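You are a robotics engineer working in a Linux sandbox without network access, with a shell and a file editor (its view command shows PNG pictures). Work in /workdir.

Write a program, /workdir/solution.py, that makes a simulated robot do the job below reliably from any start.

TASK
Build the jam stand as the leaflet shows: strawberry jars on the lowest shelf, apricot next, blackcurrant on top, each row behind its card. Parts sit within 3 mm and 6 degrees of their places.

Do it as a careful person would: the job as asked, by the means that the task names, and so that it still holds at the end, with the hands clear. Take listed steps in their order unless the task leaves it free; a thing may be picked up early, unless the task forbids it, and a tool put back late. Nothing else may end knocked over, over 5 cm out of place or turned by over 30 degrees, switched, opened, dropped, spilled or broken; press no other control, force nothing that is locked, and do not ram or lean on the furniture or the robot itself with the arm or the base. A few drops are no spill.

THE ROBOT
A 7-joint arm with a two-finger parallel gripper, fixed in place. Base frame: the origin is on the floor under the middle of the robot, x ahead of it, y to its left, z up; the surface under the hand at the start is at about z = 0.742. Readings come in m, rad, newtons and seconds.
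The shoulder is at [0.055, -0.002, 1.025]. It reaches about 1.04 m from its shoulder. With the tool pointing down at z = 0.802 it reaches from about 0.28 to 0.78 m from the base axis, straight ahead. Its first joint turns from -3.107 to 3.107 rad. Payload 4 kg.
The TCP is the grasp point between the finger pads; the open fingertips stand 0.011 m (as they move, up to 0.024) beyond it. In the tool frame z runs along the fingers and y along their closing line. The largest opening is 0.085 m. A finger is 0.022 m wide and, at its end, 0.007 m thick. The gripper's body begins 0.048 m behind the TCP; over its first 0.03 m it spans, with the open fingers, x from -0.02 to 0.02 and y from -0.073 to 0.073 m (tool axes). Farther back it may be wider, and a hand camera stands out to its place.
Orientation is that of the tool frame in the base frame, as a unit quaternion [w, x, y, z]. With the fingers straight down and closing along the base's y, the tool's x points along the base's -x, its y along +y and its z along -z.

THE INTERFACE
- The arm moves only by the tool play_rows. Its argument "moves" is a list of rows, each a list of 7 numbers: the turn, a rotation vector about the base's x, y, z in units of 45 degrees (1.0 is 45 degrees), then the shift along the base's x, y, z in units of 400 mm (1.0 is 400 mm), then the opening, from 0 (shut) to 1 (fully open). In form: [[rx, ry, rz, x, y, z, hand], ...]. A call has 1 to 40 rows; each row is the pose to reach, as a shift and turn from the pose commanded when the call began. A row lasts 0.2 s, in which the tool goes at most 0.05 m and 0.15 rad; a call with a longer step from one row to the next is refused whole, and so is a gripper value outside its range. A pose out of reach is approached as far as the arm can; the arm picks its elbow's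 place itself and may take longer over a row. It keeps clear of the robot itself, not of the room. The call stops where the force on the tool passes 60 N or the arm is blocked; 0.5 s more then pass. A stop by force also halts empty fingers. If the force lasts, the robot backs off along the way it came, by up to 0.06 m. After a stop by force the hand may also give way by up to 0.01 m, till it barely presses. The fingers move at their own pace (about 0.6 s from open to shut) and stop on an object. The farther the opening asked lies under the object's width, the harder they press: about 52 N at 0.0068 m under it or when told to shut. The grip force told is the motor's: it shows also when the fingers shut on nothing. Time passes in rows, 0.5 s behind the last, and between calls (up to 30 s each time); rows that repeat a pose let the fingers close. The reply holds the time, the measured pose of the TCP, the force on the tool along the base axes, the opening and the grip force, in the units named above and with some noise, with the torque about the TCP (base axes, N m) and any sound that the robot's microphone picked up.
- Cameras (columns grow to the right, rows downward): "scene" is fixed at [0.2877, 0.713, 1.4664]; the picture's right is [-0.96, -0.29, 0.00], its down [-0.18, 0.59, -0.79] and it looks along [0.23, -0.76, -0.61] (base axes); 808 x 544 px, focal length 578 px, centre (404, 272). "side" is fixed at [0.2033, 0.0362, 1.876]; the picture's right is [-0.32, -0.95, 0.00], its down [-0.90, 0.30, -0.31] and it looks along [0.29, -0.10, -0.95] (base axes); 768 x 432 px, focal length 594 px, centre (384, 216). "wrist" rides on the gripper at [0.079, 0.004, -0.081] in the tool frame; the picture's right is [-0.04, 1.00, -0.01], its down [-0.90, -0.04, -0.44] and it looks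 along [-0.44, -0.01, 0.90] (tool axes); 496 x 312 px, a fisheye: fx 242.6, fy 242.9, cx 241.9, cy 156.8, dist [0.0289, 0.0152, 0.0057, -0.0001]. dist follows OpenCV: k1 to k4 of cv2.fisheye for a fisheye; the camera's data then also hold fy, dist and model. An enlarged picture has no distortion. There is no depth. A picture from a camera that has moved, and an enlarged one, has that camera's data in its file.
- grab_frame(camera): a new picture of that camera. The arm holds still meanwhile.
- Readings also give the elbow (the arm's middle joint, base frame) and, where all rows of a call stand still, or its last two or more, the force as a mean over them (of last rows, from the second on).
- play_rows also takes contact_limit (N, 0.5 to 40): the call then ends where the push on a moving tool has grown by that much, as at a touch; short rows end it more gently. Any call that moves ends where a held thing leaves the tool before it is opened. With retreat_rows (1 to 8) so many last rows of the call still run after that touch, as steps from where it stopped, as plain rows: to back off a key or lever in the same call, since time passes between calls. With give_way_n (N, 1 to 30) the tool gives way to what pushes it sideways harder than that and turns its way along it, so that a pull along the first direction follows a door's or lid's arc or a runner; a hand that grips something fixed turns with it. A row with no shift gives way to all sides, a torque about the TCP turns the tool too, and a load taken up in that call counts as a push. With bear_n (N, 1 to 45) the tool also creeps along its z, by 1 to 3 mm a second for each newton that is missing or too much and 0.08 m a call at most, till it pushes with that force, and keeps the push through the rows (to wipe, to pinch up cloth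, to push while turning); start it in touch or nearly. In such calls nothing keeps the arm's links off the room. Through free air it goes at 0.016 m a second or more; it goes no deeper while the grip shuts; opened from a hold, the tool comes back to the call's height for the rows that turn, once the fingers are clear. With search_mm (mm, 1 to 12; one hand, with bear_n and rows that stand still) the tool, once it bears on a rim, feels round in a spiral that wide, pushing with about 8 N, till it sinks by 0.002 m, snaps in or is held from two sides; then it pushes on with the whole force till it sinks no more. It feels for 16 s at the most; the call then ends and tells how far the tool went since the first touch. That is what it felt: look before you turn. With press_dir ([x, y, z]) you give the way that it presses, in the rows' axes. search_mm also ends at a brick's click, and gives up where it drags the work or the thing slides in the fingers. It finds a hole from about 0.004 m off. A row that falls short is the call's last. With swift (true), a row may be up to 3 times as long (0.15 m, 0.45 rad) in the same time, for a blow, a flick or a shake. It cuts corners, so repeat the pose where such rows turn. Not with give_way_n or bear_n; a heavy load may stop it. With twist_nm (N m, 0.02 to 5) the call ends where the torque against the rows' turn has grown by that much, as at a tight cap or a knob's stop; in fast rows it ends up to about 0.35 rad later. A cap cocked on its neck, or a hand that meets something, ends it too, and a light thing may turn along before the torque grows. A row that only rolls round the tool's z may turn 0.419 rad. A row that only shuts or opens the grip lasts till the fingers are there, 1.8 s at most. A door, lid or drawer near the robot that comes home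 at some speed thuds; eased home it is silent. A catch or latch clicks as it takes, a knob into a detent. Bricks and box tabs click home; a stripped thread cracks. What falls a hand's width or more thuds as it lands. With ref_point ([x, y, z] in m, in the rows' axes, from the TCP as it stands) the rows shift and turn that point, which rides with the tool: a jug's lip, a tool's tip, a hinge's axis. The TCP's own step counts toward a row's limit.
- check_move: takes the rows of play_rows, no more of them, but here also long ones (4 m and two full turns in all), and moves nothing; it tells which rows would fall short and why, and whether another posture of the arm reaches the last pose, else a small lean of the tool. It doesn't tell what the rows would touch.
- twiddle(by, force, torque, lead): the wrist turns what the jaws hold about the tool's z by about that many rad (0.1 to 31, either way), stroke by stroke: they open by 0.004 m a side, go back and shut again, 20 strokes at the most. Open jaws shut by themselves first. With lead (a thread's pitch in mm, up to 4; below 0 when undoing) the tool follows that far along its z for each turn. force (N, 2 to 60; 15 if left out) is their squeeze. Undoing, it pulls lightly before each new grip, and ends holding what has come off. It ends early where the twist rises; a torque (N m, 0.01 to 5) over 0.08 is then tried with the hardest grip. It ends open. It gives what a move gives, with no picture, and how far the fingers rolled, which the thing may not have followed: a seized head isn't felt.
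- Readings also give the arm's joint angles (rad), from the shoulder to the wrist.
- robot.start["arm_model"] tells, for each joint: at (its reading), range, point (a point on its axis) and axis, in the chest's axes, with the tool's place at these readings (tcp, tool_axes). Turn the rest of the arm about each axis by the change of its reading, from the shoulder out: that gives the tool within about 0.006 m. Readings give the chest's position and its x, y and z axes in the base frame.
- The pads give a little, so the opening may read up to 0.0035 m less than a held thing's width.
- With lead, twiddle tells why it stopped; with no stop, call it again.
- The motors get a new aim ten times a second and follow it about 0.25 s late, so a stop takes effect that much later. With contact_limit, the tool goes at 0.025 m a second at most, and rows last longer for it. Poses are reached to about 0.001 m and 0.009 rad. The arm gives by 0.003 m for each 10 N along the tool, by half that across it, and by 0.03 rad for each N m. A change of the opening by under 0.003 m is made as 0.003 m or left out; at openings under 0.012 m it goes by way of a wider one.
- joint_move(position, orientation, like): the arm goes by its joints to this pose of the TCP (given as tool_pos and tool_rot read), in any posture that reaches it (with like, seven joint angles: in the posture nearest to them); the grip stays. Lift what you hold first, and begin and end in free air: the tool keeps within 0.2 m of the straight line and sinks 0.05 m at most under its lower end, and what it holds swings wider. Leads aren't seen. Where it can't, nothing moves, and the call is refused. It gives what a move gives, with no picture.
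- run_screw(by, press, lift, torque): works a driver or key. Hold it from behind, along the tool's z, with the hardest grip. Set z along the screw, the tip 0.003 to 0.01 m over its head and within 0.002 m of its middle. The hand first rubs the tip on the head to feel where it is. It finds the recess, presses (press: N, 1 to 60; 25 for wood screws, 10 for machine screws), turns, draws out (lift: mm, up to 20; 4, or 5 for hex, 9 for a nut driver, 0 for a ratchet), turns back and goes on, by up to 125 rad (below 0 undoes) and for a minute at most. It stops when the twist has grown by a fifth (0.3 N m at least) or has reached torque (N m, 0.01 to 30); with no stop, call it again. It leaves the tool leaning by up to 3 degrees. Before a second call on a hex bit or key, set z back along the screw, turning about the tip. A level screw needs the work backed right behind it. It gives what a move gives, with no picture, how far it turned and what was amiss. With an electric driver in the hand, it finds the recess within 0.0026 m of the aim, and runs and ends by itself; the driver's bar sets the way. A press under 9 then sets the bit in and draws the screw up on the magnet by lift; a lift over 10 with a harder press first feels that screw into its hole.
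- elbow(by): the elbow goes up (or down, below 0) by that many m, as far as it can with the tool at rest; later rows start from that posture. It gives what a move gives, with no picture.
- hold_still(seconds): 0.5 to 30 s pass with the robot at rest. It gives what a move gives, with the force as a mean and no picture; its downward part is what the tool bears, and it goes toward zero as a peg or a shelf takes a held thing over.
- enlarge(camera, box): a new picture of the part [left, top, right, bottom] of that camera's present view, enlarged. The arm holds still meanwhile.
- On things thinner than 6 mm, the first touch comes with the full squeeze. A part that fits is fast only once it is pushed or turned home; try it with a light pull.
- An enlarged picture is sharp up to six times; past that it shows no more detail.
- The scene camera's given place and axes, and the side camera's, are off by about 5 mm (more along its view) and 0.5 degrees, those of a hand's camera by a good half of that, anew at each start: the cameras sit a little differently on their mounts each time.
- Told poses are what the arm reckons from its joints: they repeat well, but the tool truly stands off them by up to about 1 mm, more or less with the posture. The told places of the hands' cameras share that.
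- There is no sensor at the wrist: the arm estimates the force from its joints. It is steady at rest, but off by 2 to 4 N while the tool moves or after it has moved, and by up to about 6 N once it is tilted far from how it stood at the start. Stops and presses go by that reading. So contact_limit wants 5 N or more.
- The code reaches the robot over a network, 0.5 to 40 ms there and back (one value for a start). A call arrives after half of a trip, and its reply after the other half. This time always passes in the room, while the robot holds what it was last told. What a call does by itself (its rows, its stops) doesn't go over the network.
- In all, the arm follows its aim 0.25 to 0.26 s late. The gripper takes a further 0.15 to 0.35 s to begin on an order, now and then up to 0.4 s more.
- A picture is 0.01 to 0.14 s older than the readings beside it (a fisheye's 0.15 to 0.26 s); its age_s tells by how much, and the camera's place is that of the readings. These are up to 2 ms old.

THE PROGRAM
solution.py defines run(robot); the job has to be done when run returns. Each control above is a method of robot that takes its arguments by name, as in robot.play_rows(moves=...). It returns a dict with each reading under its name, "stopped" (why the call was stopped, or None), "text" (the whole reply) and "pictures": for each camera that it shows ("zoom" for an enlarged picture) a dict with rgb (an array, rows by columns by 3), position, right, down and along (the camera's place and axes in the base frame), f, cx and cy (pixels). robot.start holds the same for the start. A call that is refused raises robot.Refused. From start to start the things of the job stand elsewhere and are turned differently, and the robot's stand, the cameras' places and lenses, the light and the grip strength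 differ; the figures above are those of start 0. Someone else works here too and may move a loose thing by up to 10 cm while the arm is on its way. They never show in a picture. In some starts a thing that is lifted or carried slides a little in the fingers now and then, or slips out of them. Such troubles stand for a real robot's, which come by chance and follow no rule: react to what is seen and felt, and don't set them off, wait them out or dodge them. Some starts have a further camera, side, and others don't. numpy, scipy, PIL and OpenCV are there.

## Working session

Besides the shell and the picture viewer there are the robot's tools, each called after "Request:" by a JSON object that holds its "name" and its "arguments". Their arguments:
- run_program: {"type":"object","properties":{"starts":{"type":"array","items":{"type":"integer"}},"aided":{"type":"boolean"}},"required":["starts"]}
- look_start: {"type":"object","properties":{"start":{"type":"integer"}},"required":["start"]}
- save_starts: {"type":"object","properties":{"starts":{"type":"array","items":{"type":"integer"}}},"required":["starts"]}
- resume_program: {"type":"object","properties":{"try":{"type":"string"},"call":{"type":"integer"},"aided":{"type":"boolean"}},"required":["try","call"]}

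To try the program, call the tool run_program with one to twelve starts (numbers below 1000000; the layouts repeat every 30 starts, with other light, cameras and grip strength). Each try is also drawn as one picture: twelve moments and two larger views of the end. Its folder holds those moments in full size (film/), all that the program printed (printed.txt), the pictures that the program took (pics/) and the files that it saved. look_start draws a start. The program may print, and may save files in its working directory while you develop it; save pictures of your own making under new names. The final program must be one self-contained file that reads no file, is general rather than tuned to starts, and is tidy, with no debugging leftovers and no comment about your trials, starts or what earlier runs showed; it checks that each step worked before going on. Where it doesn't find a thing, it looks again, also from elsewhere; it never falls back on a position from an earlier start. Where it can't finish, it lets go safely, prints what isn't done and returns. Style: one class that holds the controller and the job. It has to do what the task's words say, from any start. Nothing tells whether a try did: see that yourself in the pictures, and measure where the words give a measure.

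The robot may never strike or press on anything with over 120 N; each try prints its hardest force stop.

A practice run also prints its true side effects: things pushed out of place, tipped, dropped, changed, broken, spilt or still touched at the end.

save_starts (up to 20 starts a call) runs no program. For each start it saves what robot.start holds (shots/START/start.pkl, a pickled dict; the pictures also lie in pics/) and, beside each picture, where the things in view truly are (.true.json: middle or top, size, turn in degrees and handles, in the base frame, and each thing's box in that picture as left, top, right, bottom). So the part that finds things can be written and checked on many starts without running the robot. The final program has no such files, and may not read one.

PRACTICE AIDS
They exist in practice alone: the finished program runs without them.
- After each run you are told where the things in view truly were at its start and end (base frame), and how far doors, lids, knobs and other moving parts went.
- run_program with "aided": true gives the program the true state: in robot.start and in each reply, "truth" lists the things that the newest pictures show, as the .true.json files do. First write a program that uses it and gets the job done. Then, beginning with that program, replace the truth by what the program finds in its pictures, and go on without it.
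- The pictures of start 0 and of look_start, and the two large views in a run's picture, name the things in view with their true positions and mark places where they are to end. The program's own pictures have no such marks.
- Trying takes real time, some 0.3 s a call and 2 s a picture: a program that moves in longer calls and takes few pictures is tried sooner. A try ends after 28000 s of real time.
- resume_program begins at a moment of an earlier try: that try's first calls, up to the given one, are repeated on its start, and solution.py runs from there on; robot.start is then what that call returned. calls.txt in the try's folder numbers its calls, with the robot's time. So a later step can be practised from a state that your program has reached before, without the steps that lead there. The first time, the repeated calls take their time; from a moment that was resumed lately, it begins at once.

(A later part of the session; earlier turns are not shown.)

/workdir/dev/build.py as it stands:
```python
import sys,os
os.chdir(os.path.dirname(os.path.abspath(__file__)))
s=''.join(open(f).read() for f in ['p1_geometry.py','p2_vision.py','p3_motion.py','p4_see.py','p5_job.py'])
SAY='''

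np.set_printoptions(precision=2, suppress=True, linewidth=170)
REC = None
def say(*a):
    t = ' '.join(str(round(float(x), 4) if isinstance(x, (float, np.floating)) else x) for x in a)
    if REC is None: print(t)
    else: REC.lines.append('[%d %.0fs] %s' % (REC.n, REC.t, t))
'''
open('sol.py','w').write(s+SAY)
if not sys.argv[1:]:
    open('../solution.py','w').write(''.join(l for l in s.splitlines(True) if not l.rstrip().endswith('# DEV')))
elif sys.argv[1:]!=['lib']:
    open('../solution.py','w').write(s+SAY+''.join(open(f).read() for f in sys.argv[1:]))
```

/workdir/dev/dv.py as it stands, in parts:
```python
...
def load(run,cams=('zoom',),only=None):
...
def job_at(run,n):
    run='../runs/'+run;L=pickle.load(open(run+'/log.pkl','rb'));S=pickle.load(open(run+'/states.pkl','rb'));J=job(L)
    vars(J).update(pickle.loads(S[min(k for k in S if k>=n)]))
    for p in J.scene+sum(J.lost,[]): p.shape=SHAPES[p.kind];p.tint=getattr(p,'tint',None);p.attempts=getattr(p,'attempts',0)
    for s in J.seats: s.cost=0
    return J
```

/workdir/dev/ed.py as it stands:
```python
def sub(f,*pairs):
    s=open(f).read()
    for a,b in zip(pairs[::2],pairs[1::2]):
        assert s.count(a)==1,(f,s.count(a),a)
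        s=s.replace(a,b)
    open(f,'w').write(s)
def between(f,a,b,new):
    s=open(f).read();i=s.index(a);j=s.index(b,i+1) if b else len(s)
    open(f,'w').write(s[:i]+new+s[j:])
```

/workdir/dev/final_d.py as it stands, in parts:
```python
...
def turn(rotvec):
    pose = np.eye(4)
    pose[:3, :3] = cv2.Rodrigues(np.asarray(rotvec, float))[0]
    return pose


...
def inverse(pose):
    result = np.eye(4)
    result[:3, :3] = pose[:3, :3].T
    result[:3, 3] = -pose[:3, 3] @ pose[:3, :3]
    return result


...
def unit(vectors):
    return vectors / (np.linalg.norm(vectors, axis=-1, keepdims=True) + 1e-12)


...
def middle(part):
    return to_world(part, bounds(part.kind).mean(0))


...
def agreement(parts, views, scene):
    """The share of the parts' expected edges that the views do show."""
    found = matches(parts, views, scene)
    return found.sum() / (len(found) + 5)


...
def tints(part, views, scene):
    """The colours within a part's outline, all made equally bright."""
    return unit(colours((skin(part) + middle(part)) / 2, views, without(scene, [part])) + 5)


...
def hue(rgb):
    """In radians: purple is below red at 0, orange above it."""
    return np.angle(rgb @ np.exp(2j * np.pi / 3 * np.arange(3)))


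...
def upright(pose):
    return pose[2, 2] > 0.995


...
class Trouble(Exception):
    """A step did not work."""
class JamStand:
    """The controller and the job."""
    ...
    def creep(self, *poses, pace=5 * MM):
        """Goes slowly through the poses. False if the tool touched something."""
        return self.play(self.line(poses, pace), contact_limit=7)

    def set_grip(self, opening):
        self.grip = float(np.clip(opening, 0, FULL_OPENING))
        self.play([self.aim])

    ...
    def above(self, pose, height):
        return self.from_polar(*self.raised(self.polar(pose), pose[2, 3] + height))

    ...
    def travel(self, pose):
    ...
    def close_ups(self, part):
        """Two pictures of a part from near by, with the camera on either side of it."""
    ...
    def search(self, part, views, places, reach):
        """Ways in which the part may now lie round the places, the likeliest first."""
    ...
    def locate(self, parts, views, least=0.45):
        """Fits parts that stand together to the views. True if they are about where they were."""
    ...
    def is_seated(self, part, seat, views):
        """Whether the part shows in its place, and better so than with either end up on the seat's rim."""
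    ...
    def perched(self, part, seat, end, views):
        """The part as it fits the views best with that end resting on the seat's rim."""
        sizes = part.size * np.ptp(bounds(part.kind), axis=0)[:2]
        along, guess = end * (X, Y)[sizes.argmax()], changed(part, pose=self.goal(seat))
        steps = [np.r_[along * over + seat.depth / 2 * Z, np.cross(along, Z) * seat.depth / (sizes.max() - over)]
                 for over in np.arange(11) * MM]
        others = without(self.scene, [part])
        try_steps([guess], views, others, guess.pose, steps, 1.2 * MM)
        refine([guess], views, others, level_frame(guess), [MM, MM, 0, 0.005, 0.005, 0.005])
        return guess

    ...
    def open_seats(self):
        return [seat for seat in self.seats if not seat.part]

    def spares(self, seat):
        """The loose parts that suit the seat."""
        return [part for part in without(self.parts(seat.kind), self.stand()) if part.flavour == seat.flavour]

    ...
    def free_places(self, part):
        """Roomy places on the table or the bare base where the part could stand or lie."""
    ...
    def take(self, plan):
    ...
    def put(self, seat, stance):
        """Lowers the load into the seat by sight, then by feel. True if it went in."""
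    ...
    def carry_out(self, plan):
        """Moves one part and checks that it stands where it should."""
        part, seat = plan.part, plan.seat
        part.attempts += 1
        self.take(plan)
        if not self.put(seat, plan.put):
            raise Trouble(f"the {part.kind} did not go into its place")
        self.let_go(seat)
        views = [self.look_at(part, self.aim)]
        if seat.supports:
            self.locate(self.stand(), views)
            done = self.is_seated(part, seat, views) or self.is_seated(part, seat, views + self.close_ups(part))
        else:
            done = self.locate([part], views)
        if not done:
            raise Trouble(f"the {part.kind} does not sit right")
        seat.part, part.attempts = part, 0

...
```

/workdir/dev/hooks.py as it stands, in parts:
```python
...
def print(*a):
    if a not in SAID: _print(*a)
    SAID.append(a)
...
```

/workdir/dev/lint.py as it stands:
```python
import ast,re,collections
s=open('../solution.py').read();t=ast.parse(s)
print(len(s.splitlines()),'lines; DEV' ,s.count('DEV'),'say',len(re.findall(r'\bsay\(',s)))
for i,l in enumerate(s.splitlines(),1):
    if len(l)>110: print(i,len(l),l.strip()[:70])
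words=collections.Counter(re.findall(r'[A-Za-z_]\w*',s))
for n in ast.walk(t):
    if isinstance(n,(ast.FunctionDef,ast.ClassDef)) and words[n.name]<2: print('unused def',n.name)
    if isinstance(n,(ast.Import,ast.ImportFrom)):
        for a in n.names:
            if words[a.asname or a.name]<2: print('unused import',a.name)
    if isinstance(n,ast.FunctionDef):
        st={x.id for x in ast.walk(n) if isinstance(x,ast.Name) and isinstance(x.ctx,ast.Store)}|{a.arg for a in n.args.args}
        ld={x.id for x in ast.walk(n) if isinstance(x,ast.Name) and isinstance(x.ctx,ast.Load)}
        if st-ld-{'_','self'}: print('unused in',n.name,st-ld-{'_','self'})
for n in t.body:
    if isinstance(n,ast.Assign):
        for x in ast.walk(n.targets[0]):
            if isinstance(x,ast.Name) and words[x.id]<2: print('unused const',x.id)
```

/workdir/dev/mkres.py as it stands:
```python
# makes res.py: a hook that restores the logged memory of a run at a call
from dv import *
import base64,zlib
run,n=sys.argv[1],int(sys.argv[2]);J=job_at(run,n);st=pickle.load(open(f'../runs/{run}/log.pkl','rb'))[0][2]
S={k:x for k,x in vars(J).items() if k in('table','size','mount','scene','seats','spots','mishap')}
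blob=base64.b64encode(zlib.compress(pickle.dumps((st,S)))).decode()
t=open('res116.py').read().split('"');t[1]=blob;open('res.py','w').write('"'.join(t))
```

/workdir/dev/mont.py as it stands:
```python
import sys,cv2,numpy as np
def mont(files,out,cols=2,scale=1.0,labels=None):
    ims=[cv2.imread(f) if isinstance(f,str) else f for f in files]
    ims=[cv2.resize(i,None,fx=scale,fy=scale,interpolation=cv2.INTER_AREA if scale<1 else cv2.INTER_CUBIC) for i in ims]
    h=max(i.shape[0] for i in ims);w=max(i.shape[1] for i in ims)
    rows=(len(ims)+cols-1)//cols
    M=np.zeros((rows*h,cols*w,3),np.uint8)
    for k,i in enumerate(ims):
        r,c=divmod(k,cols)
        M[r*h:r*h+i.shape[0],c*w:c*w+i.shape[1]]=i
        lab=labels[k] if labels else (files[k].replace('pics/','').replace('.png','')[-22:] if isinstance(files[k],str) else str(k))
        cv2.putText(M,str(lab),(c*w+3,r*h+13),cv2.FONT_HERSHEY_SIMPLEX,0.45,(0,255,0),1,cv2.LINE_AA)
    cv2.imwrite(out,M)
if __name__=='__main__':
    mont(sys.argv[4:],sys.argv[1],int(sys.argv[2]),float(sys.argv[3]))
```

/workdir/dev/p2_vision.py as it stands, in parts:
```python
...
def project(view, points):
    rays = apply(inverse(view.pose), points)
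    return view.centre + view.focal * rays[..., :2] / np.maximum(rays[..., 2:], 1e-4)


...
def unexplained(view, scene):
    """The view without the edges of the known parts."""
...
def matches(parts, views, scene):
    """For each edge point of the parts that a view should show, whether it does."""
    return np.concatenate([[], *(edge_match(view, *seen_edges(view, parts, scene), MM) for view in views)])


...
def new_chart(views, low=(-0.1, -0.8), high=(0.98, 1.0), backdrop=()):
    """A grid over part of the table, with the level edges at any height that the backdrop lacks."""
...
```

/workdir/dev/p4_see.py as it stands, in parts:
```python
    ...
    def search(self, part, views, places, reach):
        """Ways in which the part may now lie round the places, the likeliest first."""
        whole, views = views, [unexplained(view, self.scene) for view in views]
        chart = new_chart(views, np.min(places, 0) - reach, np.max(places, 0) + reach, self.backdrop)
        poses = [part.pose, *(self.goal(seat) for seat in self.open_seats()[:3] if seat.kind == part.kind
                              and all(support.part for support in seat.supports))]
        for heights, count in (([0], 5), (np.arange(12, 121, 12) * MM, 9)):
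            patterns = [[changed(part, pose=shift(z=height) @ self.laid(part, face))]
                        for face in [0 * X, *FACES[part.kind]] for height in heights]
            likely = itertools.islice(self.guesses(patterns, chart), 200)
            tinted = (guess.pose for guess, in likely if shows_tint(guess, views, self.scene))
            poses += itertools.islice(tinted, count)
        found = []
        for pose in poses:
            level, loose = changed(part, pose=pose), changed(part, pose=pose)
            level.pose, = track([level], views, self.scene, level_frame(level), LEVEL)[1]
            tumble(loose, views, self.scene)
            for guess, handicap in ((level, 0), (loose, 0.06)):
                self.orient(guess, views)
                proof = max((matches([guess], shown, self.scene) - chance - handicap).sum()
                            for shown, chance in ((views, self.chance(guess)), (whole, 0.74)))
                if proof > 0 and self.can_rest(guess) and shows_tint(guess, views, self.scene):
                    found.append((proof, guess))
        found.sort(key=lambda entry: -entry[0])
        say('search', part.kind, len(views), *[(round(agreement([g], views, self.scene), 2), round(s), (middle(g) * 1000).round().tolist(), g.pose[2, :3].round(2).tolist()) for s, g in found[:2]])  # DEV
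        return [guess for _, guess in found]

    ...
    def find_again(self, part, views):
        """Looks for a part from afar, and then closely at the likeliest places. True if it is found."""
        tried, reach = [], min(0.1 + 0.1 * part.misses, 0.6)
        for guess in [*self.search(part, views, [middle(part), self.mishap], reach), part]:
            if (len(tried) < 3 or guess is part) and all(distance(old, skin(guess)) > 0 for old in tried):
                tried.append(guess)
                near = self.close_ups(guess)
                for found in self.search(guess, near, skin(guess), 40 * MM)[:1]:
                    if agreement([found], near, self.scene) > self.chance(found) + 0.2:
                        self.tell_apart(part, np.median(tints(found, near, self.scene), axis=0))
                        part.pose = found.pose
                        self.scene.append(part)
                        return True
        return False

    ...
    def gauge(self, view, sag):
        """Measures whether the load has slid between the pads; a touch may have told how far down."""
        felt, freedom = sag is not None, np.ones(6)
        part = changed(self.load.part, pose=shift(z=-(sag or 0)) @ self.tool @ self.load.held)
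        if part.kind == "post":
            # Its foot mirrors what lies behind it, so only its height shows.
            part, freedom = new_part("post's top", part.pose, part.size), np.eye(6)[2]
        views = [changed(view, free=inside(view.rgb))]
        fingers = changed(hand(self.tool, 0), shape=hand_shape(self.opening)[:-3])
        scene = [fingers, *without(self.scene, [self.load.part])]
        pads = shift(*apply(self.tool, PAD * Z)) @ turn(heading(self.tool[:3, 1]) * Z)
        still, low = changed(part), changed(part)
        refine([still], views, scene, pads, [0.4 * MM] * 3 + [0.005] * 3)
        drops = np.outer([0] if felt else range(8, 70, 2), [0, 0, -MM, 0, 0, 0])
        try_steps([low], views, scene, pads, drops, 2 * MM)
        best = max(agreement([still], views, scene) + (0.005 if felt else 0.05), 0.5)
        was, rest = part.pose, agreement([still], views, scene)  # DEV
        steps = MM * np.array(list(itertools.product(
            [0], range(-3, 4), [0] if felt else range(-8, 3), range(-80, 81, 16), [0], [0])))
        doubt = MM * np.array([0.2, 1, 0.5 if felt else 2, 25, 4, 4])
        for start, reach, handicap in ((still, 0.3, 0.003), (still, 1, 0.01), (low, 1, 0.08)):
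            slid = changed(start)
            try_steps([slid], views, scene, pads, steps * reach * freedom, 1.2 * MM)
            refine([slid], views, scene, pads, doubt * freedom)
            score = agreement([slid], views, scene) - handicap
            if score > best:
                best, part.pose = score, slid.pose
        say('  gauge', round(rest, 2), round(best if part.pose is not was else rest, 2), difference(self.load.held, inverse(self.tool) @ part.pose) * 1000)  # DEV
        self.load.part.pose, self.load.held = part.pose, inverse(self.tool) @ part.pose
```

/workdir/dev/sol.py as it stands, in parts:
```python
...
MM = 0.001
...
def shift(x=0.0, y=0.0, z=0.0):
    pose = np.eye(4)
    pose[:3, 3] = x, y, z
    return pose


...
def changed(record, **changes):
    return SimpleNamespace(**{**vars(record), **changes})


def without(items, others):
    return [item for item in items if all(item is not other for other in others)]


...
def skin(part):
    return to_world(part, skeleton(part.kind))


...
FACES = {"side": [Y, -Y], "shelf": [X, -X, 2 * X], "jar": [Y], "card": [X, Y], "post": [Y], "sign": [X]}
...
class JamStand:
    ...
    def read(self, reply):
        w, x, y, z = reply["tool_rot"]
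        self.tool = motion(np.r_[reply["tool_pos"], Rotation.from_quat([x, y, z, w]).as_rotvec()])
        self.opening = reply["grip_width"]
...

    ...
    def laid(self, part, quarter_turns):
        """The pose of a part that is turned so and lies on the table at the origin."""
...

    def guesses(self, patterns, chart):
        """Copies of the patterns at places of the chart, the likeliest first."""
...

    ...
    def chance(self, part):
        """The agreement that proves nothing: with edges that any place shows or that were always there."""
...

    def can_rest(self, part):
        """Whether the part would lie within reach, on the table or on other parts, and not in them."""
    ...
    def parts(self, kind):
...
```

View /workdir/dev/a.png

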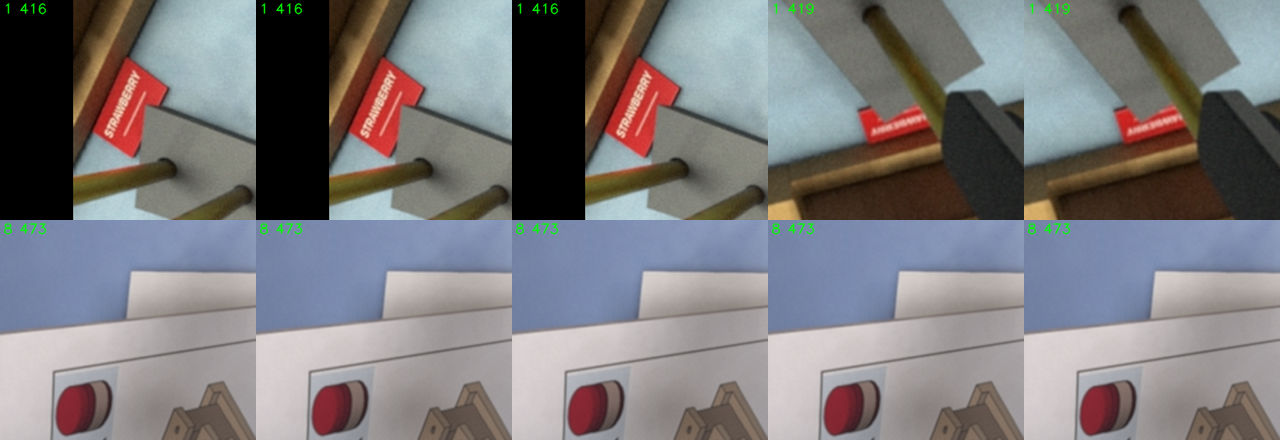

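```bash
cd /workdir/dev; export OMP_NUM_THREADS=1 OPENBLAS_NUM_THREADS=1; cat > cv3.py <<'E'
from dv import *
c3=np.array([.55,-.5,.745]);V,L=load('../runs/033_start8',only=range(400,436));ims=[];lab=[]
for v in V:
    c=project(v,c3);d=(c3-v.pose[:3,3])@v.pose[:3,2];k=160/(v.focal*.13/d)
    if 0<d and 0<c[0]<v.rgb.shape[1] and 0<c[1]<v.rgb.shape[0]: ims.append(cv2.warpAffine(v.rgb[:,:,::-1].copy(),np.array([[k,0,160-k*c[0]],[0,k,140-k*c[1]]]),(320,280),flags=cv2.INTER_CUBIC));lab.append(str(v.n))
mont(ims[-4:],'a.png',4,1,lab[-4:])
E
python3 cv3.py; for f in shows_tint tints hue colours new_chart scan unexplained; do sed -n "/^def $f(/,/^def /p" p2_vision.py | sed '$d' | grep -v '^$'; done; tail -4 p2_vision.py
```

```text
def shows_tint(part, views, scene):
    """Whether the views show the part's own colour at its place."""
    return part.tint is None or np.mean(tints(part, views, scene) @ part.tint > np.cos(0.22)) > 0.25
def tints(part, views, scene):
    """The colours within a part's outline, all made equally bright."""
    return unit(colours((skin(part) + middle(part)) / 2, views, without(scene, [part])) + 5)
def hue(rgb):
    """In radians: purple is below red at 0, orange above it."""
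    return np.angle(rgb @ np.exp(2j * np.pi / 3 * np.arange(3)))
def colours(points, views, scene):
    """What the views show at those of the points that they see."""
    found = [np.zeros((1, 3))]
    for view in views:
        shown = view.free[pixel_index(view, points)] > 0
        shown &= unhidden(points, view.pose[:3, 3], scene)
        found.append(view.rgb[pixel_index(view, points[shown])])
    return np.concatenate(found)
def new_chart(views, low=(-0.1, -0.8), high=(0.98, 1.0), backdrop=()):
    """A grid over part of the table, with the level edges at any height that the backdrop lacks."""
    @functools.cache
    def edges_at(height):
        return level_edges(views, grid, height) - level_edges(backdrop, grid, height).clip(0)
    grid = np.stack(np.meshgrid(*map(np.arange, low, high, (CELL, CELL)), indexing="ij"), axis=2)
    return SimpleNamespace(views=views, grid=grid, edges_at=edges_at)
def scan(parts, chart, count):
    """The best scores and level moves that take parts drawn at the origin to cells of the chart."""
    grid, eye = chart.grid, 5 * Z
    points, directions = np.concatenate([outline(part, eye) for part in parts], axis=1)
    chosen = np.flatnonzero((abs(directions[:, 2]) < 0.2) & unhidden(points, eye, parts))
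    chosen = np.random.default_rng(0).permutation(chosen)[:90]
    points, directions = points[chosen], directions[chosen]
    rim = int(np.linalg.norm(points[:, :2], axis=1).max() / CELL) + 2
    levels = 2 * np.rint(points[:, 2] / (2 * MM))
    maps = {level: np.pad(chart.edges_at(level * MM), ((0, 0), (rim, rim), (rim, rim)))
            for level in set(levels)}
    rows, columns = grid.shape[:2]
    best, best_yaw = np.zeros((2, rows, columns), np.float32)
    for yaw in np.linspace(0, 2 * np.pi, 4 * rim, endpoint=False):
        cells = np.rint(apply(turn(yaw * Z), points)[:, :2] / CELL).astype(int) + rim
        sectors = np.rint((heading(directions.T) + yaw) * SECTORS / np.pi).astype(int) % SECTORS
        score = np.zeros_like(best)
        for (i, j), sector, level in zip(cells, sectors, levels):
            score += maps[level][sector, i:i + rows, j:j + columns]
        best_yaw[score > best] = yaw
        best = np.maximum(best, score)
    peaks = np.argwhere((best == ndimage.maximum_filter(best, max(7, rim // 3))) & (best > 0))
    peaks = sorted(map(tuple, peaks), key=lambda peak: -best[peak])[:count]
    return [(best[peak] / len(points), shift(*grid[peak]) @ turn(best_yaw[peak] * Z)) for peak in peaks]
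def unexplained(view, scene):
    """The view without the edges of the known parts."""
    points, directions = seen_edges(view, scene, [])
    known = np.zeros_like(view.free)
    for along in np.linspace(-3 * MM, 3 * MM, 5):
        known[pixel_index(view, points + along * directions)] = 1
    known = ndimage.binary_dilation(known, iterations=2)
    return changed(view, gaps=edge_gaps((view.gaps == 0) & ~known))
                part.size = part.size * (1 + growth)
            move_parts(group, frame @ motion([x, y, rise, 0, 0, yaw]) @ inverse(frame))
    say('  scatter', errors.std(0) * 1000)  # DEV
    return motion(errors.mean(0))
```

View /workdir/dev/a.png

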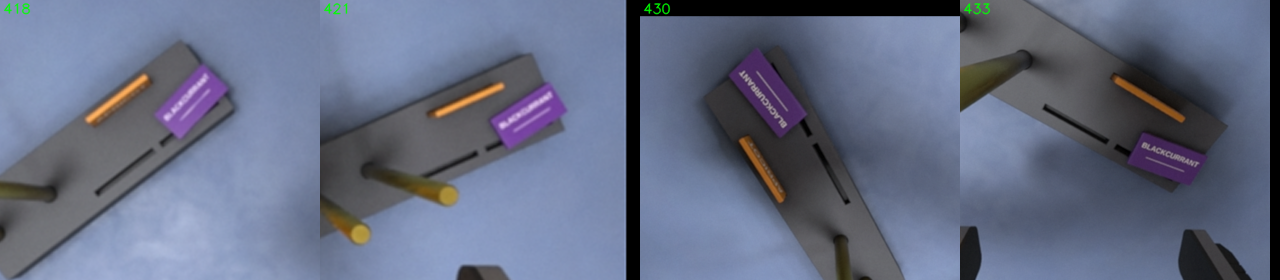

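```bash
cd /workdir/dev; export OMP_NUM_THREADS=1 OPENBLAS_NUM_THREADS=1
cat > tn.py <<'E'
from dv import *
sol.say=lambda *a:None
sat=lambda t:np.arccos(t@unit(np.ones(3)))
st=sol.shows_tint
for run,ns,c in (('033_start8',[430,433],[.55,-.53,.76]),('033_start1',[416,419],[.578,-.11,.75])):
    J=job_at(run,ns[-1]);V,L=load('../runs/'+run,only=ns)
    for v in V: v.pose=v.told@J.mount
    p=J.lost[0][0];sol.shows_tint=lambda *a:True
    for g in J.search(p,V,[np.array(c)],.05)[:1]:
        t=unit(np.median(tints(g,V,J.scene),0));print(run,middle(g),agreement([g],V,J.scene),'stored',p.tint,'%.2f %.2f'%(hue(p.tint),sat(unit(p.tint))),'seen',t,'%.2f %.2f'%(hue(t),sat(t)),st(g,V,J.scene))
D=pickle.load(open('ps.pkl','rb'));R={}
for run,g in itertools.groupby([d for d in D if d[4].kind=='card' and getattr(d[4],'tint',None) is not None],key=lambda d:d[0]):
    g=list(g);V,_=load('../runs/'+run,only=[d[1] for d in g])
    for v,(run,n,J,seat,p) in zip(V,g):
        v.pose=v.told@J.mount;J.locate([p],[v]);t=unit(np.median(tints(p,[v],J.scene),0))
        R.setdefault(p.flavour,[]).append([np.linalg.norm(p.tint),sat(unit(p.tint)),sat(t),hue(t)-hue(p.tint),np.arccos(t@p.tint)])
for k,r in R.items(): print(k,len(r),'norm, sat0, sat, dhue, angle',np.percentile(r,[0,50,100],axis=0).T.round(2).tolist())
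E
timeout 550 python3 tn.py
```

```text
033_start8 [ 0.555 -0.536  0.757] 0.8199836465384078 stored [0.566 0.446 0.694] -1.59 0.18 seen [0.584 0.388 0.713] -1.45 0.23 True
033_start1 [ 0.578 -0.109  0.751] 0.8054323470000246 stored [0.779 0.458 0.428] 0.08 0.28 seen [0.783 0.46  0.419] 0.10 0.29 True
strawberry 16 norm, sat0, sat, dhue, angle [[1.0, 1.0, 1.01], [0.27, 0.43, 0.54], [0.27, 0.41, 0.5], [-0.02, 0.25, 0.43], [nan, nan, nan]]
apricot 17 norm, sat0, sat, dhue, angle [[1.0, 1.0, 1.0], [0.23, 0.36, 0.41], [0.25, 0.38, 0.47], [-0.03, 0.02, 0.05], [nan, nan, nan]]
blackcurrant 17 norm, sat0, sat, dhue, angle [[0.99, 1.0, 1.0], [0.15, 0.2, 0.26], [0.1, 0.16, 0.21], [0.6, 1.16, 2.1], [0.11, 0.23, 0.29]]/workdir/dev/tn.py:16: RuntimeWarning: invalid value encountered in arccos
  R.setdefault(p.flavour,[]).append([np.linalg.norm(p.tint),sat(unit(p.tint)),sat(t),hue(t)-hue(p.tint),np.arccos(t@p.tint)])
```

```bash
cd /workdir/dev; export OMP_NUM_THREADS=1 OPENBLAS_NUM_THREADS=1; cat >> dv.py <<'E'
def with_backdrop(run,n):
    J=job_at(run,n);V,_=load('../runs/'+run,only=range(28));V=V[:8];J0=job_at(run,V[-1].n+1)
    for v in V: v.pose=v.told@J0.mount
    J.backdrop=[unexplained(v,J0.scene) for v in V];return J
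def views_at(J,run,ns):
    V,_=load('../runs/'+run,only=ns)
    for v in V: v.pose=v.told@J.mount
    return V
E
cat > tn2.py <<'E'
from dv import *
sol.say=lambda *a:None
st=sol.shows_tint
for run,ns,tour,c in (('033_start8',[430,433],range(402,428),[.55,-.53,.76]),('033_start1',[416,419],range(375,401),[.578,-.11,.75])):
    J=job_at(run,ns[-1]);V=views_at(J,run,ns);p=J.lost[0][0];sol.shows_tint=lambda *a:True;g=J.search(p,V,[np.array(c)],.05)[0];sol.shows_tint=st
    J=with_backdrop(run,ns[-1]);print(run,'up',g.pose[2,:3],'low',skin(g)[:,2].min()-J.table,'chance',J.chance(g),J.can_rest(g))
    for W,pl,r in ((V,[middle(g)],.06),(views_at(J,run,tour),[middle(p),J.mishap],.2)):
        U=[unexplained(v,J.scene) for v in W];print('  true: n',len(matches([g],U,J.scene)),'agr %.2f %.2f'%(agreement([g],U,J.scene),agreement([g],W,J.scene)),st(g,U,J.scene))
        chart=new_chart(U,np.min(pl,0)-r,np.max(pl,0)+r,J.backdrop)
        for heights in ([0],np.arange(12,121,12)*MM):
            pats=[[changed(p,pose=shift(z=h)@J.laid(p,f))] for f in [0*X,*FACES[p.kind]] for h in heights]
            G=[q for q, in itertools.islice(J.guesses(pats,chart),200)];T=[q for q in G if st(q,U,J.scene)]
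            print('    tinted',len(T),[int(1000*np.linalg.norm(middle(q)-middle(g))) for q in T[:14]])
        print('  found',[(int(1000*np.linalg.norm(middle(q)-middle(g))),round(float(agreement([q],W,J.scene)),2)) for q in J.search(p,W,pl,r)[:4]])
E
timeout 550 python3 tn2.py; for f in new_view edge_gaps level_edges; do sed -n "/^def $f(/,/^def /p" p2_vision.py | sed '$d' | grep -v '^$'; done
```

```text
033_start8 up [-0.  1.  0.] low 0.023999999960200413 chance 0.33 True
  true: n 249 agr 0.70 0.82 True
    tinted 13 [19, 12, 12, 41, 27, 51, 53, 40, 59, 53, 60, 47, 71]
    tinted 169 [21, 55, 62, 0, 113, 12, 125, 100, 77, 41, 110, 30, 14, 75]
  found [(2, 0.87), (0, 0.8), (3, 0.9), (331, 0.29)]
  true: n 399 agr 0.45 0.76 True
    tinted 147 [18, 16, 565, 403, 27, 553, 548, 209, 36, 594, 601, 574, 587, 90]
    tinted 124 [428, 435, 429, 6, 406, 396, 392, 373, 373, 389, 371, 390, 88, 100]
  found []
033_start1 up [ 0.  1. -0.] low -2.205791105325261e-12 chance 0.33 True
  true: n 158 agr 0.59 0.81 True
    tinted 5 [38, 37, 52, 0, 28]
    tinted 76 [72, 53, 49, 60, 74, 87, 43, 40, 98, 67, 13, 79, 113, 130]
  found [(0, 0.86), (21, 0.63), (13, 0.45), (71, 0.44)]
  true: n 298 agr 0.59 0.74 True
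    tinted 46 [407, 394, 37, 283, 281, 437, 280, 166, 450, 243, 204, 275, 2, 409]
    tinted 129 [352, 377, 372, 429, 369, 419, 353, 412, 378, 382, 413, 352, 350, 403]
  found []
def new_view(picture):
    """A pinhole picture with, for each edge direction, every pixel's distance to such an edge."""
    axes = np.column_stack([picture[name] for name in ("right", "down", "along")])
    pose = motion(np.r_[picture["position"], Rotation.from_matrix(axes).as_rotvec()])
    rgb = np.ascontiguousarray(picture["rgb"], np.uint8)
    smooth = cv2.GaussianBlur(rgb, (0, 0), 0.9)
    slopes = np.array([cv2.Sobel(smooth, cv2.CV_32F, *order) for order in ((1, 0), (0, 1))])
    channel = np.hypot(*slopes).argmax(2)
    dx, dy = np.take_along_axis(slopes, channel[None, ..., None], 3)[..., 0]
    edges = cv2.Canny(dx.astype(np.int16), dy.astype(np.int16), 14, 30, L2gradient=True) > 0
    sectors = np.arange(SECTORS)[:, None, None] * np.pi / SECTORS
    alike = abs(np.cos(np.arctan2(dy, dx) - sectors)) > np.cos(np.pi / SECTORS)
    return SimpleNamespace(rgb=rgb, gaps=edge_gaps(edges & alike), pose=pose, told=pose, free=inside(rgb),
                           focal=picture["f"], centre=np.array([picture["cx"], picture["cy"]]) - 0.5)
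def edge_gaps(layers):
    gaps = [cv2.distanceTransform(np.uint8(~layer), cv2.DIST_L2, 3) for layer in layers]
    return np.minimum(gaps, 999).astype(np.float16)
def level_edges(views, grid, height):
    """For each level direction, how well the views agree on an edge at each cell of a grid."""
    points = np.insert(grid, 2, height, axis=2)
    total, count = np.zeros((SECTORS, *grid.shape[:2]), np.float32), 0.5
    for view in views:
        shown = view.free[pixel_index(view, points)] > 0
        count = count + shown
        for sector in range(SECTORS):
            direction = turn(sector * np.pi / SECTORS * Z)[:3, 0]
            total[sector, shown] += edge_match(view, points[shown], direction, 5 * MM)
    return np.float32((total - 0.5 * np.roll(total, SECTORS // 2, axis=0)) / count)
```

```bash
cd /workdir/dev; export OMP_NUM_THREADS=1 OPENBLAS_NUM_THREADS=1; cat > tn3.py <<'E'
from dv import *
import os
sol.say=lambda *a:None
sat=lambda t:np.arccos(t@unit(np.ones(3)));R={};CASES=[]
for d in sorted(glob.glob('../runs/0[23]*')):
    run=d.split('/')[-1]
    if not os.path.exists(d+'/trace.txt') or run[:3] in('029','030','032'): continue
    T=open(d+'/trace.txt').read().splitlines();N=lambda l:int(l.split()[0][1:])
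    for i,l in enumerate(T):
        w=l.split()
        if len(w)>5 and w[2]=='search' and w[4]=='2' and 'hues' in T[i+1]:
            n=N(l);J=job_at(run,n+1);P=[p for p in J.parts(w[3]) if p.misses and p.tint is not None]
            if not P: continue
            V=views_at(J,run,range(n-8,n+1))[-2:];p=max(P,key=lambda p:len(matches([p],V,J.scene)))
            nx=next((x for x in T[i:] if 'TROUBLE' in x or 'poke' in x),'');q=np.percentile(np.linalg.norm(tints(p,V,J.scene)-p.tint,axis=1),25)
            R.setdefault((w[3],'poke' in nx),[]).append('%.2f/%.2f/%.2f'%(q,sat(unit(p.tint)),agreement([p],V,without(J.scene,[p]))))
            if 'poke' in nx: CASES.append((run,[N(x) for x in T[:i] if f'search {w[3]} 8' in x][-1],w[3],middle(p)))
for k in sorted(R): print(k,*R[k][:14])
CASES+=[('033_start8',427,'card',np.array([.555,-.536,.757])),('033_start1',400,'card',np.array([.578,-.109,.751]))]
pickle.dump(CASES,open('cases.pkl','wb'));print(len(CASES))
E
timeout 550 python3 tn3.py
```

```text
Traceback (most recent call last):
  File "/workdir/dev/tn3.py", line 12, in <module>
    n=N(l);J=job_at(run,n+1);P=[p for p in J.parts(w[3]) if p.misses and p.tint is not None]
             ~~~~~~^^^^^^^^^
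  File "/workdir/dev/dv.py", line 33, in job_at
    vars(J).update(pickle.loads(S[min(k for k in S if k>=n)]))
                                  ~~~^^^^^^^^^^^^^^^^^^^^^^
ValueError: min() iterable argument is empty
```

```bash
cd /workdir/dev; export OMP_NUM_THREADS=1 OPENBLAS_NUM_THREADS=1; sed -i 's/S\[min(k for k in S if k>=n)\]/S[min((k for k in S if k>=n),default=max(S))]/' dv.py; timeout 550 python3 tn3.py 2>&1 | tail -14
```

```text
('card', False) 0.06/0.18/0.61 0.05/0.34/0.79 0.15/0.28/0.52 0.12/0.18/0.63 0.13/0.18/0.66 0.16/0.18/0.58 0.16/0.18/0.54 0.16/0.18/0.61 0.15/0.18/0.61
('card', True) 0.05/0.18/0.80 0.11/0.33/0.79 0.06/0.24/0.86 0.06/0.20/0.87 0.08/0.39/0.91 0.10/0.48/0.77 0.12/0.37/0.89 0.11/0.37/0.88 0.12/0.37/0.88 0.11/0.37/0.88 0.11/0.37/0.88 0.08/0.31/0.87 0.05/0.34/0.83 0.07/0.28/0.84
('jar', True) 0.05/0.42/0.76 0.02/0.23/0.84 0.02/0.44/0.82
('post', False) 0.05/0.18/0.78 0.19/0.25/0.56
('post', True) 0.05/0.27/0.77 0.08/0.25/0.76 0.04/0.33/0.85
('shelf', True) 0.02/0.21/0.91 0.02/0.28/0.90 0.02/0.17/0.89 0.01/0.18/0.90
('side', False) 0.02/0.21/0.80
('side', True) 0.02/0.23/0.76
30
```

```bash
cd /workdir/dev; export OMP_NUM_THREADS=1 OPENBLAS_NUM_THREADS=1; cat > tn4.py <<'E'
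from dv import *
sol.say=lambda *a:None
for run,n,kind,c in pickle.load(open('cases.pkl','rb')):
    J=with_backdrop(run,n+1);P=[g[0] for g in J.lost if g[0].kind==kind]
    if not P: continue
    p=min(P,key=lambda p:np.linalg.norm(middle(p)-c));V=views_at(J,run,range(n-32,n+1))[-8:]
    G=J.search(p,V,[middle(p),J.mishap],min(.1+.1*p.misses,.6))
    print(kind[:2]+str(next((i for i,g in enumerate(G) if np.linalg.norm(middle(g)-c)<.04),'-')),end=' ',flush=True)
print('end')
E
nohup python3 tn4.py > o1.txt 2>&1 &
sleep 8; python3 - <<'E'
from ed import *
between('p2_vision.py','def shows_tint(','\n\n\ndef ','''def tint_errors(part, views, scene):
    """How far the colours within a part's outline are off its own, where plain grey would be 1."""
    if part.tint is None:
        return np.zeros(1)
    strength = max(np.linalg.norm(part.tint - part.tint.mean()), 0.15)
    return np.minimum(np.linalg.norm(tints(part, views, scene) - part.tint, axis=1) / strength, 1)


def shows_tint(part, views, scene):
    """Whether the views show the part's own colour at its place."""
    return np.mean(tint_errors(part, views, scene) < 0.48) > 0.25''')
sub('p4_see.py','''            tinted = (guess.pose for guess, in likely if shows_tint(guess, views, self.scene))
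            poses += itertools.islice(tinted, count)
''','''            tinted = [guess for guess, in likely if shows_tint(guess, views, self.scene)]
            tinted[count:] = sorted(tinted[count:], key=lambda late: tint_errors(late, views, self.scene).mean())
            poses += [guess.pose for guess in tinted[:count + 3]]
''',
'skin(guess), 40 * MM)[:1]:','skin(guess), (90 if guess is part else 40) * MM)[:1]:')
E
python3 build.py lib; nohup python3 tn4.py > o2.txt 2>&1 &
for i in $(seq 55); do sleep 10; grep -q "end\|Error" o1.txt && grep -q "end\|Error" o2.txt && break; done; cat o1.txt; echo; cat o2.txt; echo
for f in ../runs/0[23]*/trace.txt ../runs/016*/trace.txt; do awk -v r=$(basename $(dirname $f)) '/ cost /{c=($3=="card")} c&&/gauge/{g=($4!=$5)?$0:""} c&&/poke/&&g{print r, g; g=""}' $f; done | tr -s ' ' | cut -c1-100 | head -30
```

```text
si0 po0 ja0 ja0 sh0 po0 sh0 ca0 ca0 ca0 ca3 ca0 ca0 ca0 ca0 ca0 ca0 ca0 sh0 sh0 ca0 ca0 po0 
si0 po0 ja0 ja0 sh0 po0 sh0 ca0 ca0 ca0 ca0 ca0 ca0 ca0 ca0 ca0 ca0 ca0 
020_start47 [498 837s] gauge 0.73 0.8 [ 4.47 0.25 4.88 0.09 83.74 -4.13]
022_start50 [522 1039s] gauge 0.29 0.82 [ -0.56 0.09 3.96 -0.26 -23.8 0.51]
022_start50 [548 1085s] gauge 0.74 0.84 [ 0.41 -0.06 2.09 1.12 33.76 -1.25]
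022_start53 [466 783s] gauge 0.78 0.92 [-0.75 0.06 2.69 0.47 12.68 -0.08]
025_start108 [379 616s] gauge 0.76 0.83 [ 1.03 -0.09 1.59 -0.64 24.31 0.32]
031_start3 [463 902s] gauge 0.74 0.85 [ 3.19 0.07 2.46 0.91 80.46 0.46]
031_start6 [436 854s] gauge 0.47 0.83 [ -0.94 -0.01 4.65 2.31 -16.75 -4.73]
```

```bash
cd /workdir/dev; export OMP_NUM_THREADS=1 OPENBLAS_NUM_THREADS=1; for i in $(seq 45); do grep -q "end\|Error" o1.txt && grep -q "end\|Error" o2.txt && break; sleep 10; done; cat o1.txt o2.txt; python3 - <<'E'
from ed import *
sub('p4_see.py','''np.eye(6)[2]
''','''np.eye(6)[2]
        elif part.kind == "card":
            # It is seen edge on, so its turn between the pads hardly shows.
            freedom[[1, 3]] = 0.35
''')
E
python3 build.py lib; cat > g3.py <<'E'
from dv import *
for run,n in (('020_start47',498),('022_start50',522),('022_start50',548),('022_start53',466),('025_start108',379),('031_start3',463),('031_start6',436)):
    J=job_at(run,n);v,=views_at(J,run,[n]);J.gauge(v,None)
E
python3 g3.py
```

```text
si0 po0 ja0 ja0 sh0 po0 sh0 ca0 ca0 ca0 ca3 ca0 ca0 ca0 ca0 ca0 ca0 ca0 sh0 sh0 ca0 ca0 po0 ja0 ca- ca0 ca- ca0 ca- ca- end
si0 po0 ja0 ja0 sh0 po0 sh0 ca0 ca0 ca0 ca0 ca0 ca0 ca0 ca0 ca0 ca0 ca0 sh0 sh0 ca0 ca0 po0 ja0 ca0 ca0 ca- ca- ca0 ca0 end
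  gauge 0.73 0.73 [-0.  0.  0.  0.  0. -0.]
  gauge 0.29 0.81 [  0.39    0.24    2.586  -0.38  -19.682   1.831]
  gauge 0.74 0.81 [-0.202 -0.093  2.805  1.413 28.613 -1.536]
  gauge 0.78 0.91 [-0.167  0.169  1.999 -0.217 11.657  0.022]
  gauge 0.76 0.83 [ 0.133 -0.081  2.205 -0.779  8.831  0.419]
  gauge 0.74 0.74 [-0.  0.  0. -0.  0. -0.]
  gauge 0.47 0.84 [-1.722 -0.183  6.081  2.334 -4.19  -2.491]
```

```bash
cd /workdir/dev; export OMP_NUM_THREADS=1 OPENBLAS_NUM_THREADS=1; cat > tn5.py <<'E'
from dv import *
sol.say=lambda *a:None
for run,n,kind,c in pickle.load(open('cases.pkl','rb'))[26:28]:
    J=with_backdrop(run,n+1);p=J.lost[0][0];V=views_at(J,run,range(n-32,n+1))[-8:];U=[unexplained(v,J.scene) for v in V]
    m=[int(l.split()[0][1:]) for l in open(f'../runs/{run}/trace.txt') if 'card hues' in l];K=job_at(run,min(k for k in m if k>n)+1);g=min(K.parts(kind),key=lambda q:np.linalg.norm(middle(q)-c))
    print(run,n,c,'from old',np.linalg.norm(c-middle(p)).round(3),g.pose[2,:3],np.percentile(tint_errors(g,V,J.scene),[25,50]),len(matches([g],U,J.scene)),'%.2f %.2f'%(agreement([g],U,J.scene),agreement([g],V,J.scene)))
E
python3 tn5.py; python3 build.py; python3 lint.py; cp ../solution.py final_d.py; awk 'length>112{print FNR": "length}' ../solution.py
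cat > drop6.py <<'E'

# ======================= development: drop parts low over a free place and drag them once they lie
_choose = JamStand.choose
LAID, DRAGGED = set(), set()
def choose(self):
    seat = self.open_seats()[0]; k = seat.kind
    if k in ('card', 'post', 'sign') and k not in LAID:
        LAID.add(k); p = self.spares(seat)[0]
        plan = self.plan(p, p.pose, [q for q in self.free_places(p) if upright(q.pose) and np.linalg.norm((q.pose - p.pose)[:3, 3]) > .05])
        if plan.cost < np.inf:
            self.take(plan); pose = plan.seat.pose @ plan.put.lean @ inverse(self.load.held); f = plan.seat.pose[:3, 3]
            axis = unit(np.cross(pose[:3, 1], Z)); axis *= np.sign(np.cross(axis, Z) @ (np.mean(self.spots, 0)[:3, 3] - f))
            self.travel(self.above(pose, .03))
            self.creep(shift(*f + (3 + 7 * (k == 'sign')) * MM * Z) @ turn({'card': .3, 'post': .2, 'sign': .62}[k] * axis) @ shift(*-f) @ pose)
            self.set_grip(.085); say('DROP', k); self.mishap = f; self.load = None; raise Trouble('laid down')
    for p in self.spares(seat):
        if p.misses and not upright(p.pose) and k not in DRAGGED:
            DRAGGED.add(k); return None
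    return _choose(self)
JamStand.choose = choose
JamStand.ROUNDS = 11
E
n=$(grep "\] card strawberry seat" ../runs/033_start43/trace.txt | head -1 | sed 's/^.\([0-9]*\).*/\1/'); grep -m1 "\] card [sab]" ../runs/033_start43/trace.txt; python3 mkres.py 033_start8 402; python3 build.py hooks.py res.py
```

```text
033_start8 580 [0.61  0.137 0.765] from old 0.211 [0.679 0.248 0.691] [0.713 0.729] 404 0.16 0.27
033_start8 644 [0.693 0.17  0.745] from old 0.081 [ 0. -0.  1.] [0.963 1.   ] 285 0.26 0.31
1579 lines; DEV 0 say 0
1016 113 tinted[count:] = sorted(tinted[count:], key=lambda late: tint_errors(l
1215 113 steps = [np.r_[along * over + seat.depth / 2 * Z, np.cross(along, Z) *
1510 112 done = self.is_seated(part, seat, views) or self.is_seated(part, seat,
unused def __init__
1016: 113
1215: 113
[349 527s] card strawberry seat cost 8.7 [29.08  0.   28.14] pitch 10
```

Request:
{"name": "resume_program", "arguments": {"try": "033_start8", "call": 404}}

```text
start 8: the program ran to its end; ended at 1094 s after 224 calls; force stops 0; side effects: none; picture: runs/034_start8/film.png
truly, at the start (base frame, m): jam stand base middle [0.587, -0.182, 0.746], turned -4.0 degrees; stepped side middle [0.316, -0.075, 0.779], turned 179.0 degrees; sign post middle [0.562, -0.355, 0.82], turned -180.0 degrees; stepped side middle [0.372, -0.127, 0.779], turned 169.0 degrees; sign post middle [0.563, -0.405, 0.82], turned -41.0 degrees; jar shelf middle [0.382, 0.155, 0.737], turned 80.0 degrees; flavour card middle [0.542, -0.526, 0.755], turned 91.0 degrees; strawberry jam jar middle [0.316, -0.344, 0.75], turned -114.0 degrees; strawberry jam jar middle [0.32, -0.461, 0.75], turned -62.0 degrees; strawberry jam jar middle [0.451, -0.392, 0.75], turned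 -102.0 degrees; jar shelf middle [0.479, 0.174, 0.737], turned -96.0 degrees; flavour card middle [0.585, -0.494, 0.755], turned 91.0 degrees; apricot jam jar middle [0.261, -0.425, 0.75], turned 47.0 degrees; apricot jam jar middle [0.407, -0.301, 0.75], turned -104.0 degrees; apricot jam jar middle [0.272, -0.23, 0.75], turned -116.0 degrees; jar shelf middle [0.561, 0.188, 0.737], turned -92.0 degrees
truly, at the end (base frame, m): jam stand base middle [0.587, -0.182, 0.746], turned -4.0 degrees; stepped side middle [0.484, -0.182, 0.787], turned -4.0 degrees; sign post middle [0.525, -0.08, 0.823], turned -154.0 degrees; stepped side middle [0.689, -0.198, 0.787], turned -4.0 degrees; sign post middle [0.664, -0.09, 0.823], turned -14.0 degrees; jar shelf middle [0.587, -0.189, 0.803], turned -4.0 degrees; flavour card middle [0.581, -0.271, 0.786], turned -5.0 degrees; strawberry jam jar middle [0.522, -0.238, 0.793], turned -92.0 degrees; strawberry jam jar middle [0.645, -0.249, 0.793], turned -26.0 degrees; strawberry jam jar middle [0.584, -0.244, 0.793], turned -79.0 degrees; jar shelf middle [0.583, -0.249, 0.775], turned -5.0 degrees; flavour card middle [0.586, -0.211, 0.814], turned 176.0 degrees; apricot jam jar middle [0.527, -0.18, 0.821], turned 41.0 degrees; apricot jam jar middle [0.587, -0.183, 0.821], turned -88.0 degrees; apricot jam jar middle [0.65, -0.189, 0.821], turned -106.0 degrees; jar shelf middle [0.592, -0.13, 0.831], turned -4.0 degrees
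Looking again: a card was not found.
The jam stand is built.
real 505 cpu 140
```

```bash
cd /workdir/dev; export OMP_NUM_THREADS=1 OPENBLAS_NUM_THREADS=1; grep -E "search|\] card [sab]" ../runs/034_start8/trace.txt | cut -c1-120; python3 - <<'E'
from ed import *
sub('p4_see.py','''            tinted[count:] = sorted(tinted[count:], key=lambda late: tint_errors(late, views, self.scene).mean())
            poses += [guess.pose for guess in tinted[:count + 3]]
''','''            by_colour = sorted(tinted[count:], key=lambda guess: tint_errors(guess, views, self.scene).mean())
            poses += [guess.pose for guess in tinted[:count] + by_colour[:3]]
''','''        steps = [np.r_[along * over + seat.depth / 2 * Z, np.cross(along, Z) * seat.depth / (sizes.max() - over)]
                 for over in np.arange(11) * MM]
        others = without(self.scene, [part])
''','''        rise, others = seat.depth * Z, without(self.scene, [part])
        steps = [np.r_[along * overhang + rise / 2, np.cross(along, rise) / (sizes.max() - overhang)]
                 for overhang in np.arange(11) * MM]
''')
sub('p5_job.py','''            done = self.is_seated(part, seat, views) or self.is_seated(part, seat, views + self.close_ups(part))
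''','''            done = (self.is_seated(part, seat, views)
                    or self.is_seated(part, seat, views + self.close_ups(part)))
''')
E
python3 build.py; cp ../solution.py final_d.py; python3 mkres.py 033_start43 350; python3 build.py hooks.py res.py drop6.py
```

```text
[26 699s] search card 8
[32 735s] search card 2 (np.float64(0.42), 10, [553.0, -537.0, 769.0], [0.33, 0.94, -0.11]) (np.float64(0.36), 9, [560.0
[57 772s] search card 8
[63 803s] search card 2 (np.float64(0.73), 91, [555.0, -538.0, 755.0], [0.03, 1.0, 0.05])
[63 803s] card blackcurrant [0. 1. 0.] cost 75.94 [ 0.    0.   22.91] pitch 107
[86 871s] card blackcurrant seat cost 37.39 [ 0.    0.   22.91] pitch 50
[107 908s] card apricot seat cost 11.83 [-26.9    0.    29.88] pitch 10
```

Request:
{"name": "resume_program", "arguments": {"try": "033_start43", "call": 349}}

```text
start 43: the program ran to its end; ended at 2084 s after 728 calls; force stops 0; side effects: none; picture: runs/035_start43/film.png
truly, at the start (base frame, m): jam stand base middle [0.535, -0.073, 0.751], turned 82.0 degrees; stepped side middle [0.3, -0.026, 0.782], turned 160.0 degrees; sign post middle [0.648, -0.236, 0.821], turned 132.0 degrees; stepped side middle [0.368, -0.024, 0.782], turned 137.0 degrees; sign post middle [0.655, -0.282, 0.821], turned 13.0 degrees; jar shelf middle [0.374, 0.286, 0.743], turned -96.0 degrees; flavour card middle [0.654, -0.398, 0.76], turned 100.0 degrees; strawberry jam jar middle [0.366, -0.21, 0.755], turned -119.0 degrees; strawberry jam jar middle [0.349, -0.38, 0.755], turned -75.0 degrees; strawberry jam jar middle [0.446, -0.314, 0.755], turned -94.0 degrees; jar shelf middle [0.456, 0.283, 0.743], turned -99.0 degrees; flavour card middle [0.69,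 -0.361, 0.76], turned 100.0 degrees; apricot jam jar middle [0.272, -0.306, 0.755], turned -88.0 degrees; apricot jam jar middle [0.456, -0.251, 0.755], turned -117.0 degrees; apricot jam jar middle [0.42, -0.39, 0.755], turned -87.0 degrees; jar shelf middle [0.569, 0.223, 0.743], turned -91.0 degrees
truly, at the end (base frame, m): jam stand base middle [0.535, -0.073, 0.751], turned 82.0 degrees; stepped side middle [0.557, 0.022, 0.79], turned 82.0 degrees; sign post middle [0.435, -0.125, 0.823], turned 45.0 degrees; stepped side middle [0.529, -0.169, 0.79], turned 82.0 degrees; sign post middle [0.454, 0.005, 0.823], turned 40.0 degrees; jar shelf middle [0.488, -0.065, 0.831], turned 82.0 degrees; flavour card middle [0.62, -0.084, 0.789], turned -97.0 degrees; strawberry jam jar middle [0.602, -0.023, 0.795], turned -99.0 degrees; strawberry jam jar middle [0.594, -0.08, 0.795], turned -42.0 degrees; strawberry jam jar middle [0.585, -0.138, 0.795], turned -57.0 degrees; jar shelf middle [0.543, -0.073, 0.805], turned 81.0 degrees; flavour card middle [0.565, -0.076, 0.815], turned 81.0 degrees; apricot jam jar middle [0.547, -0.014, 0.821], turned -26.0 degrees; apricot jam jar middle [0.53, -0.129, 0.821], turned -64.0 degrees; apricot jam jar middle [0.539, -0.072, 0.821], turned -53.0 degrees; jar shelf middle [0.599, -0.081, 0.778], turned 82.0 degrees
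Looking again: laid down.
Looking again: the hand could not get round the card.
Looking again: the card does not sit right.
Looking again: the hand could not get round the post.
Looking again: the hand could not get round the sign.
Not done: the last check
real 2221 cpu 1064
```

```bash
cd /workdir/dev; cp final_d.py ../solution.py; grep -E "DROP|drag|search .* 2 | cost " ../runs/035_start43/trace.txt | sed 's/np.float64//g' | tr -s ' ' | cut -c1-100 | head -30
```

```text
[44 615s] DROP card
[77 694s] search card 2 ((0.84), 122, [336.0, -380.0, 739.0], [0.0, 1.0, 0.0]) ((0.82), 118, [336.0,
[80 712s] drag card 0 0.0 [ 336.49 -379.74 738.73] [ 7.76 28.98 0. ] [ 1.4 -2.1 0. ]
[112 782s] search card 2 ((0.85), 125, [345.0, -352.0, 740.0], [-0.04, 1.0, -0.08]) ((0.84), 123, [3
[112 782s] card strawberry [0. 0. 1.] cost 40.24 [ 0. 0. 21.57] pitch 54
[170 916s] search card 2 ((0.83), 120, [345.0, -352.0, 741.0], [-0.03, 0.99, 0.12]) ((0.82), 119, [3
[170 916s] card strawberry [0. 0. 1.] cost 41.27 [ 0. 0. 21.57] pitch 53
[225 1052s] search card 2 ((0.85), 125, [345.0, -352.0, 741.0], [-0.03, 0.99, 0.12]) ((0.85), 125, [
[225 1052s] card strawberry [0. 0. 1.] cost 41.27 [ 0. 0. 21.57] pitch 53
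[282 1186s] search card 2 ((0.85), 124, [345.0, -352.0, 741.0], [0.03, 0.99, 0.12]) ((0.84), 123, [3
[282 1186s] card strawberry [0. 0. 1.] cost 41.28 [ 0. 0. 21.57] pitch 53
[339 1317s] search card 2 ((0.86), 127, [345.0, -351.0, 739.0], [0.0, 1.0, 0.0]) ((0.85), 127, [345.
[339 1317s] card strawberry [0. 0. 1.] cost 40.25 [ 0. 0. 21.57] pitch 50
[361 1380s] card strawberry seat cost 3.52 [29.08 0. 28.14] pitch 1
[402 1439s] card blackcurrant seat cost 7.68 [-29.08 0. 28.14] pitch 1
[426 1488s] card apricot seat cost 11.13 [29.08 0. 28.14] pitch 10
[463 1550s] DROP post
[494 1620s] search post 2 ((0.87), 100, [246.0, -367.0, 743.0], [1.0, 0.0, -0.0]) ((0.87), 100, [246
[497 1639s] drag post 0 0.0 [ 246.23 -366.9 742.53] [15. 25.98 0. ] [-0.9 0.6 1.1]
[524 1678s] post None [-1. 0. 0.] cost 5.7 [ 0. 0. 93.8] pitch 90
[549 1741s] post None seat cost 5.37 [ 0. 0. 123.82] pitch 50
[579 1790s] post None seat cost 1.5 [ 0. 0. 123.82] pitch 1
[619 1855s] DROP sign
[653 1939s] search sign 2 ((0.88), 174, [240.0, -350.0, 747.0], [-0.0, 1.0, -0.0]) ((0.86), 168, [24
[656 1957s] drag sign 0 0.0 [ 240.11 -350.28 747.03] [21.21 21.21 0. ] [1.3 1.2 1.1]
[682 1994s] sign None [1. 0. 0.] cost 22.09 [-23.45 0. 19.7 ] pitch 90
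[705 2044s] sign None seat cost 3.73 [ 0. 0. 28.14] pitch 50
```

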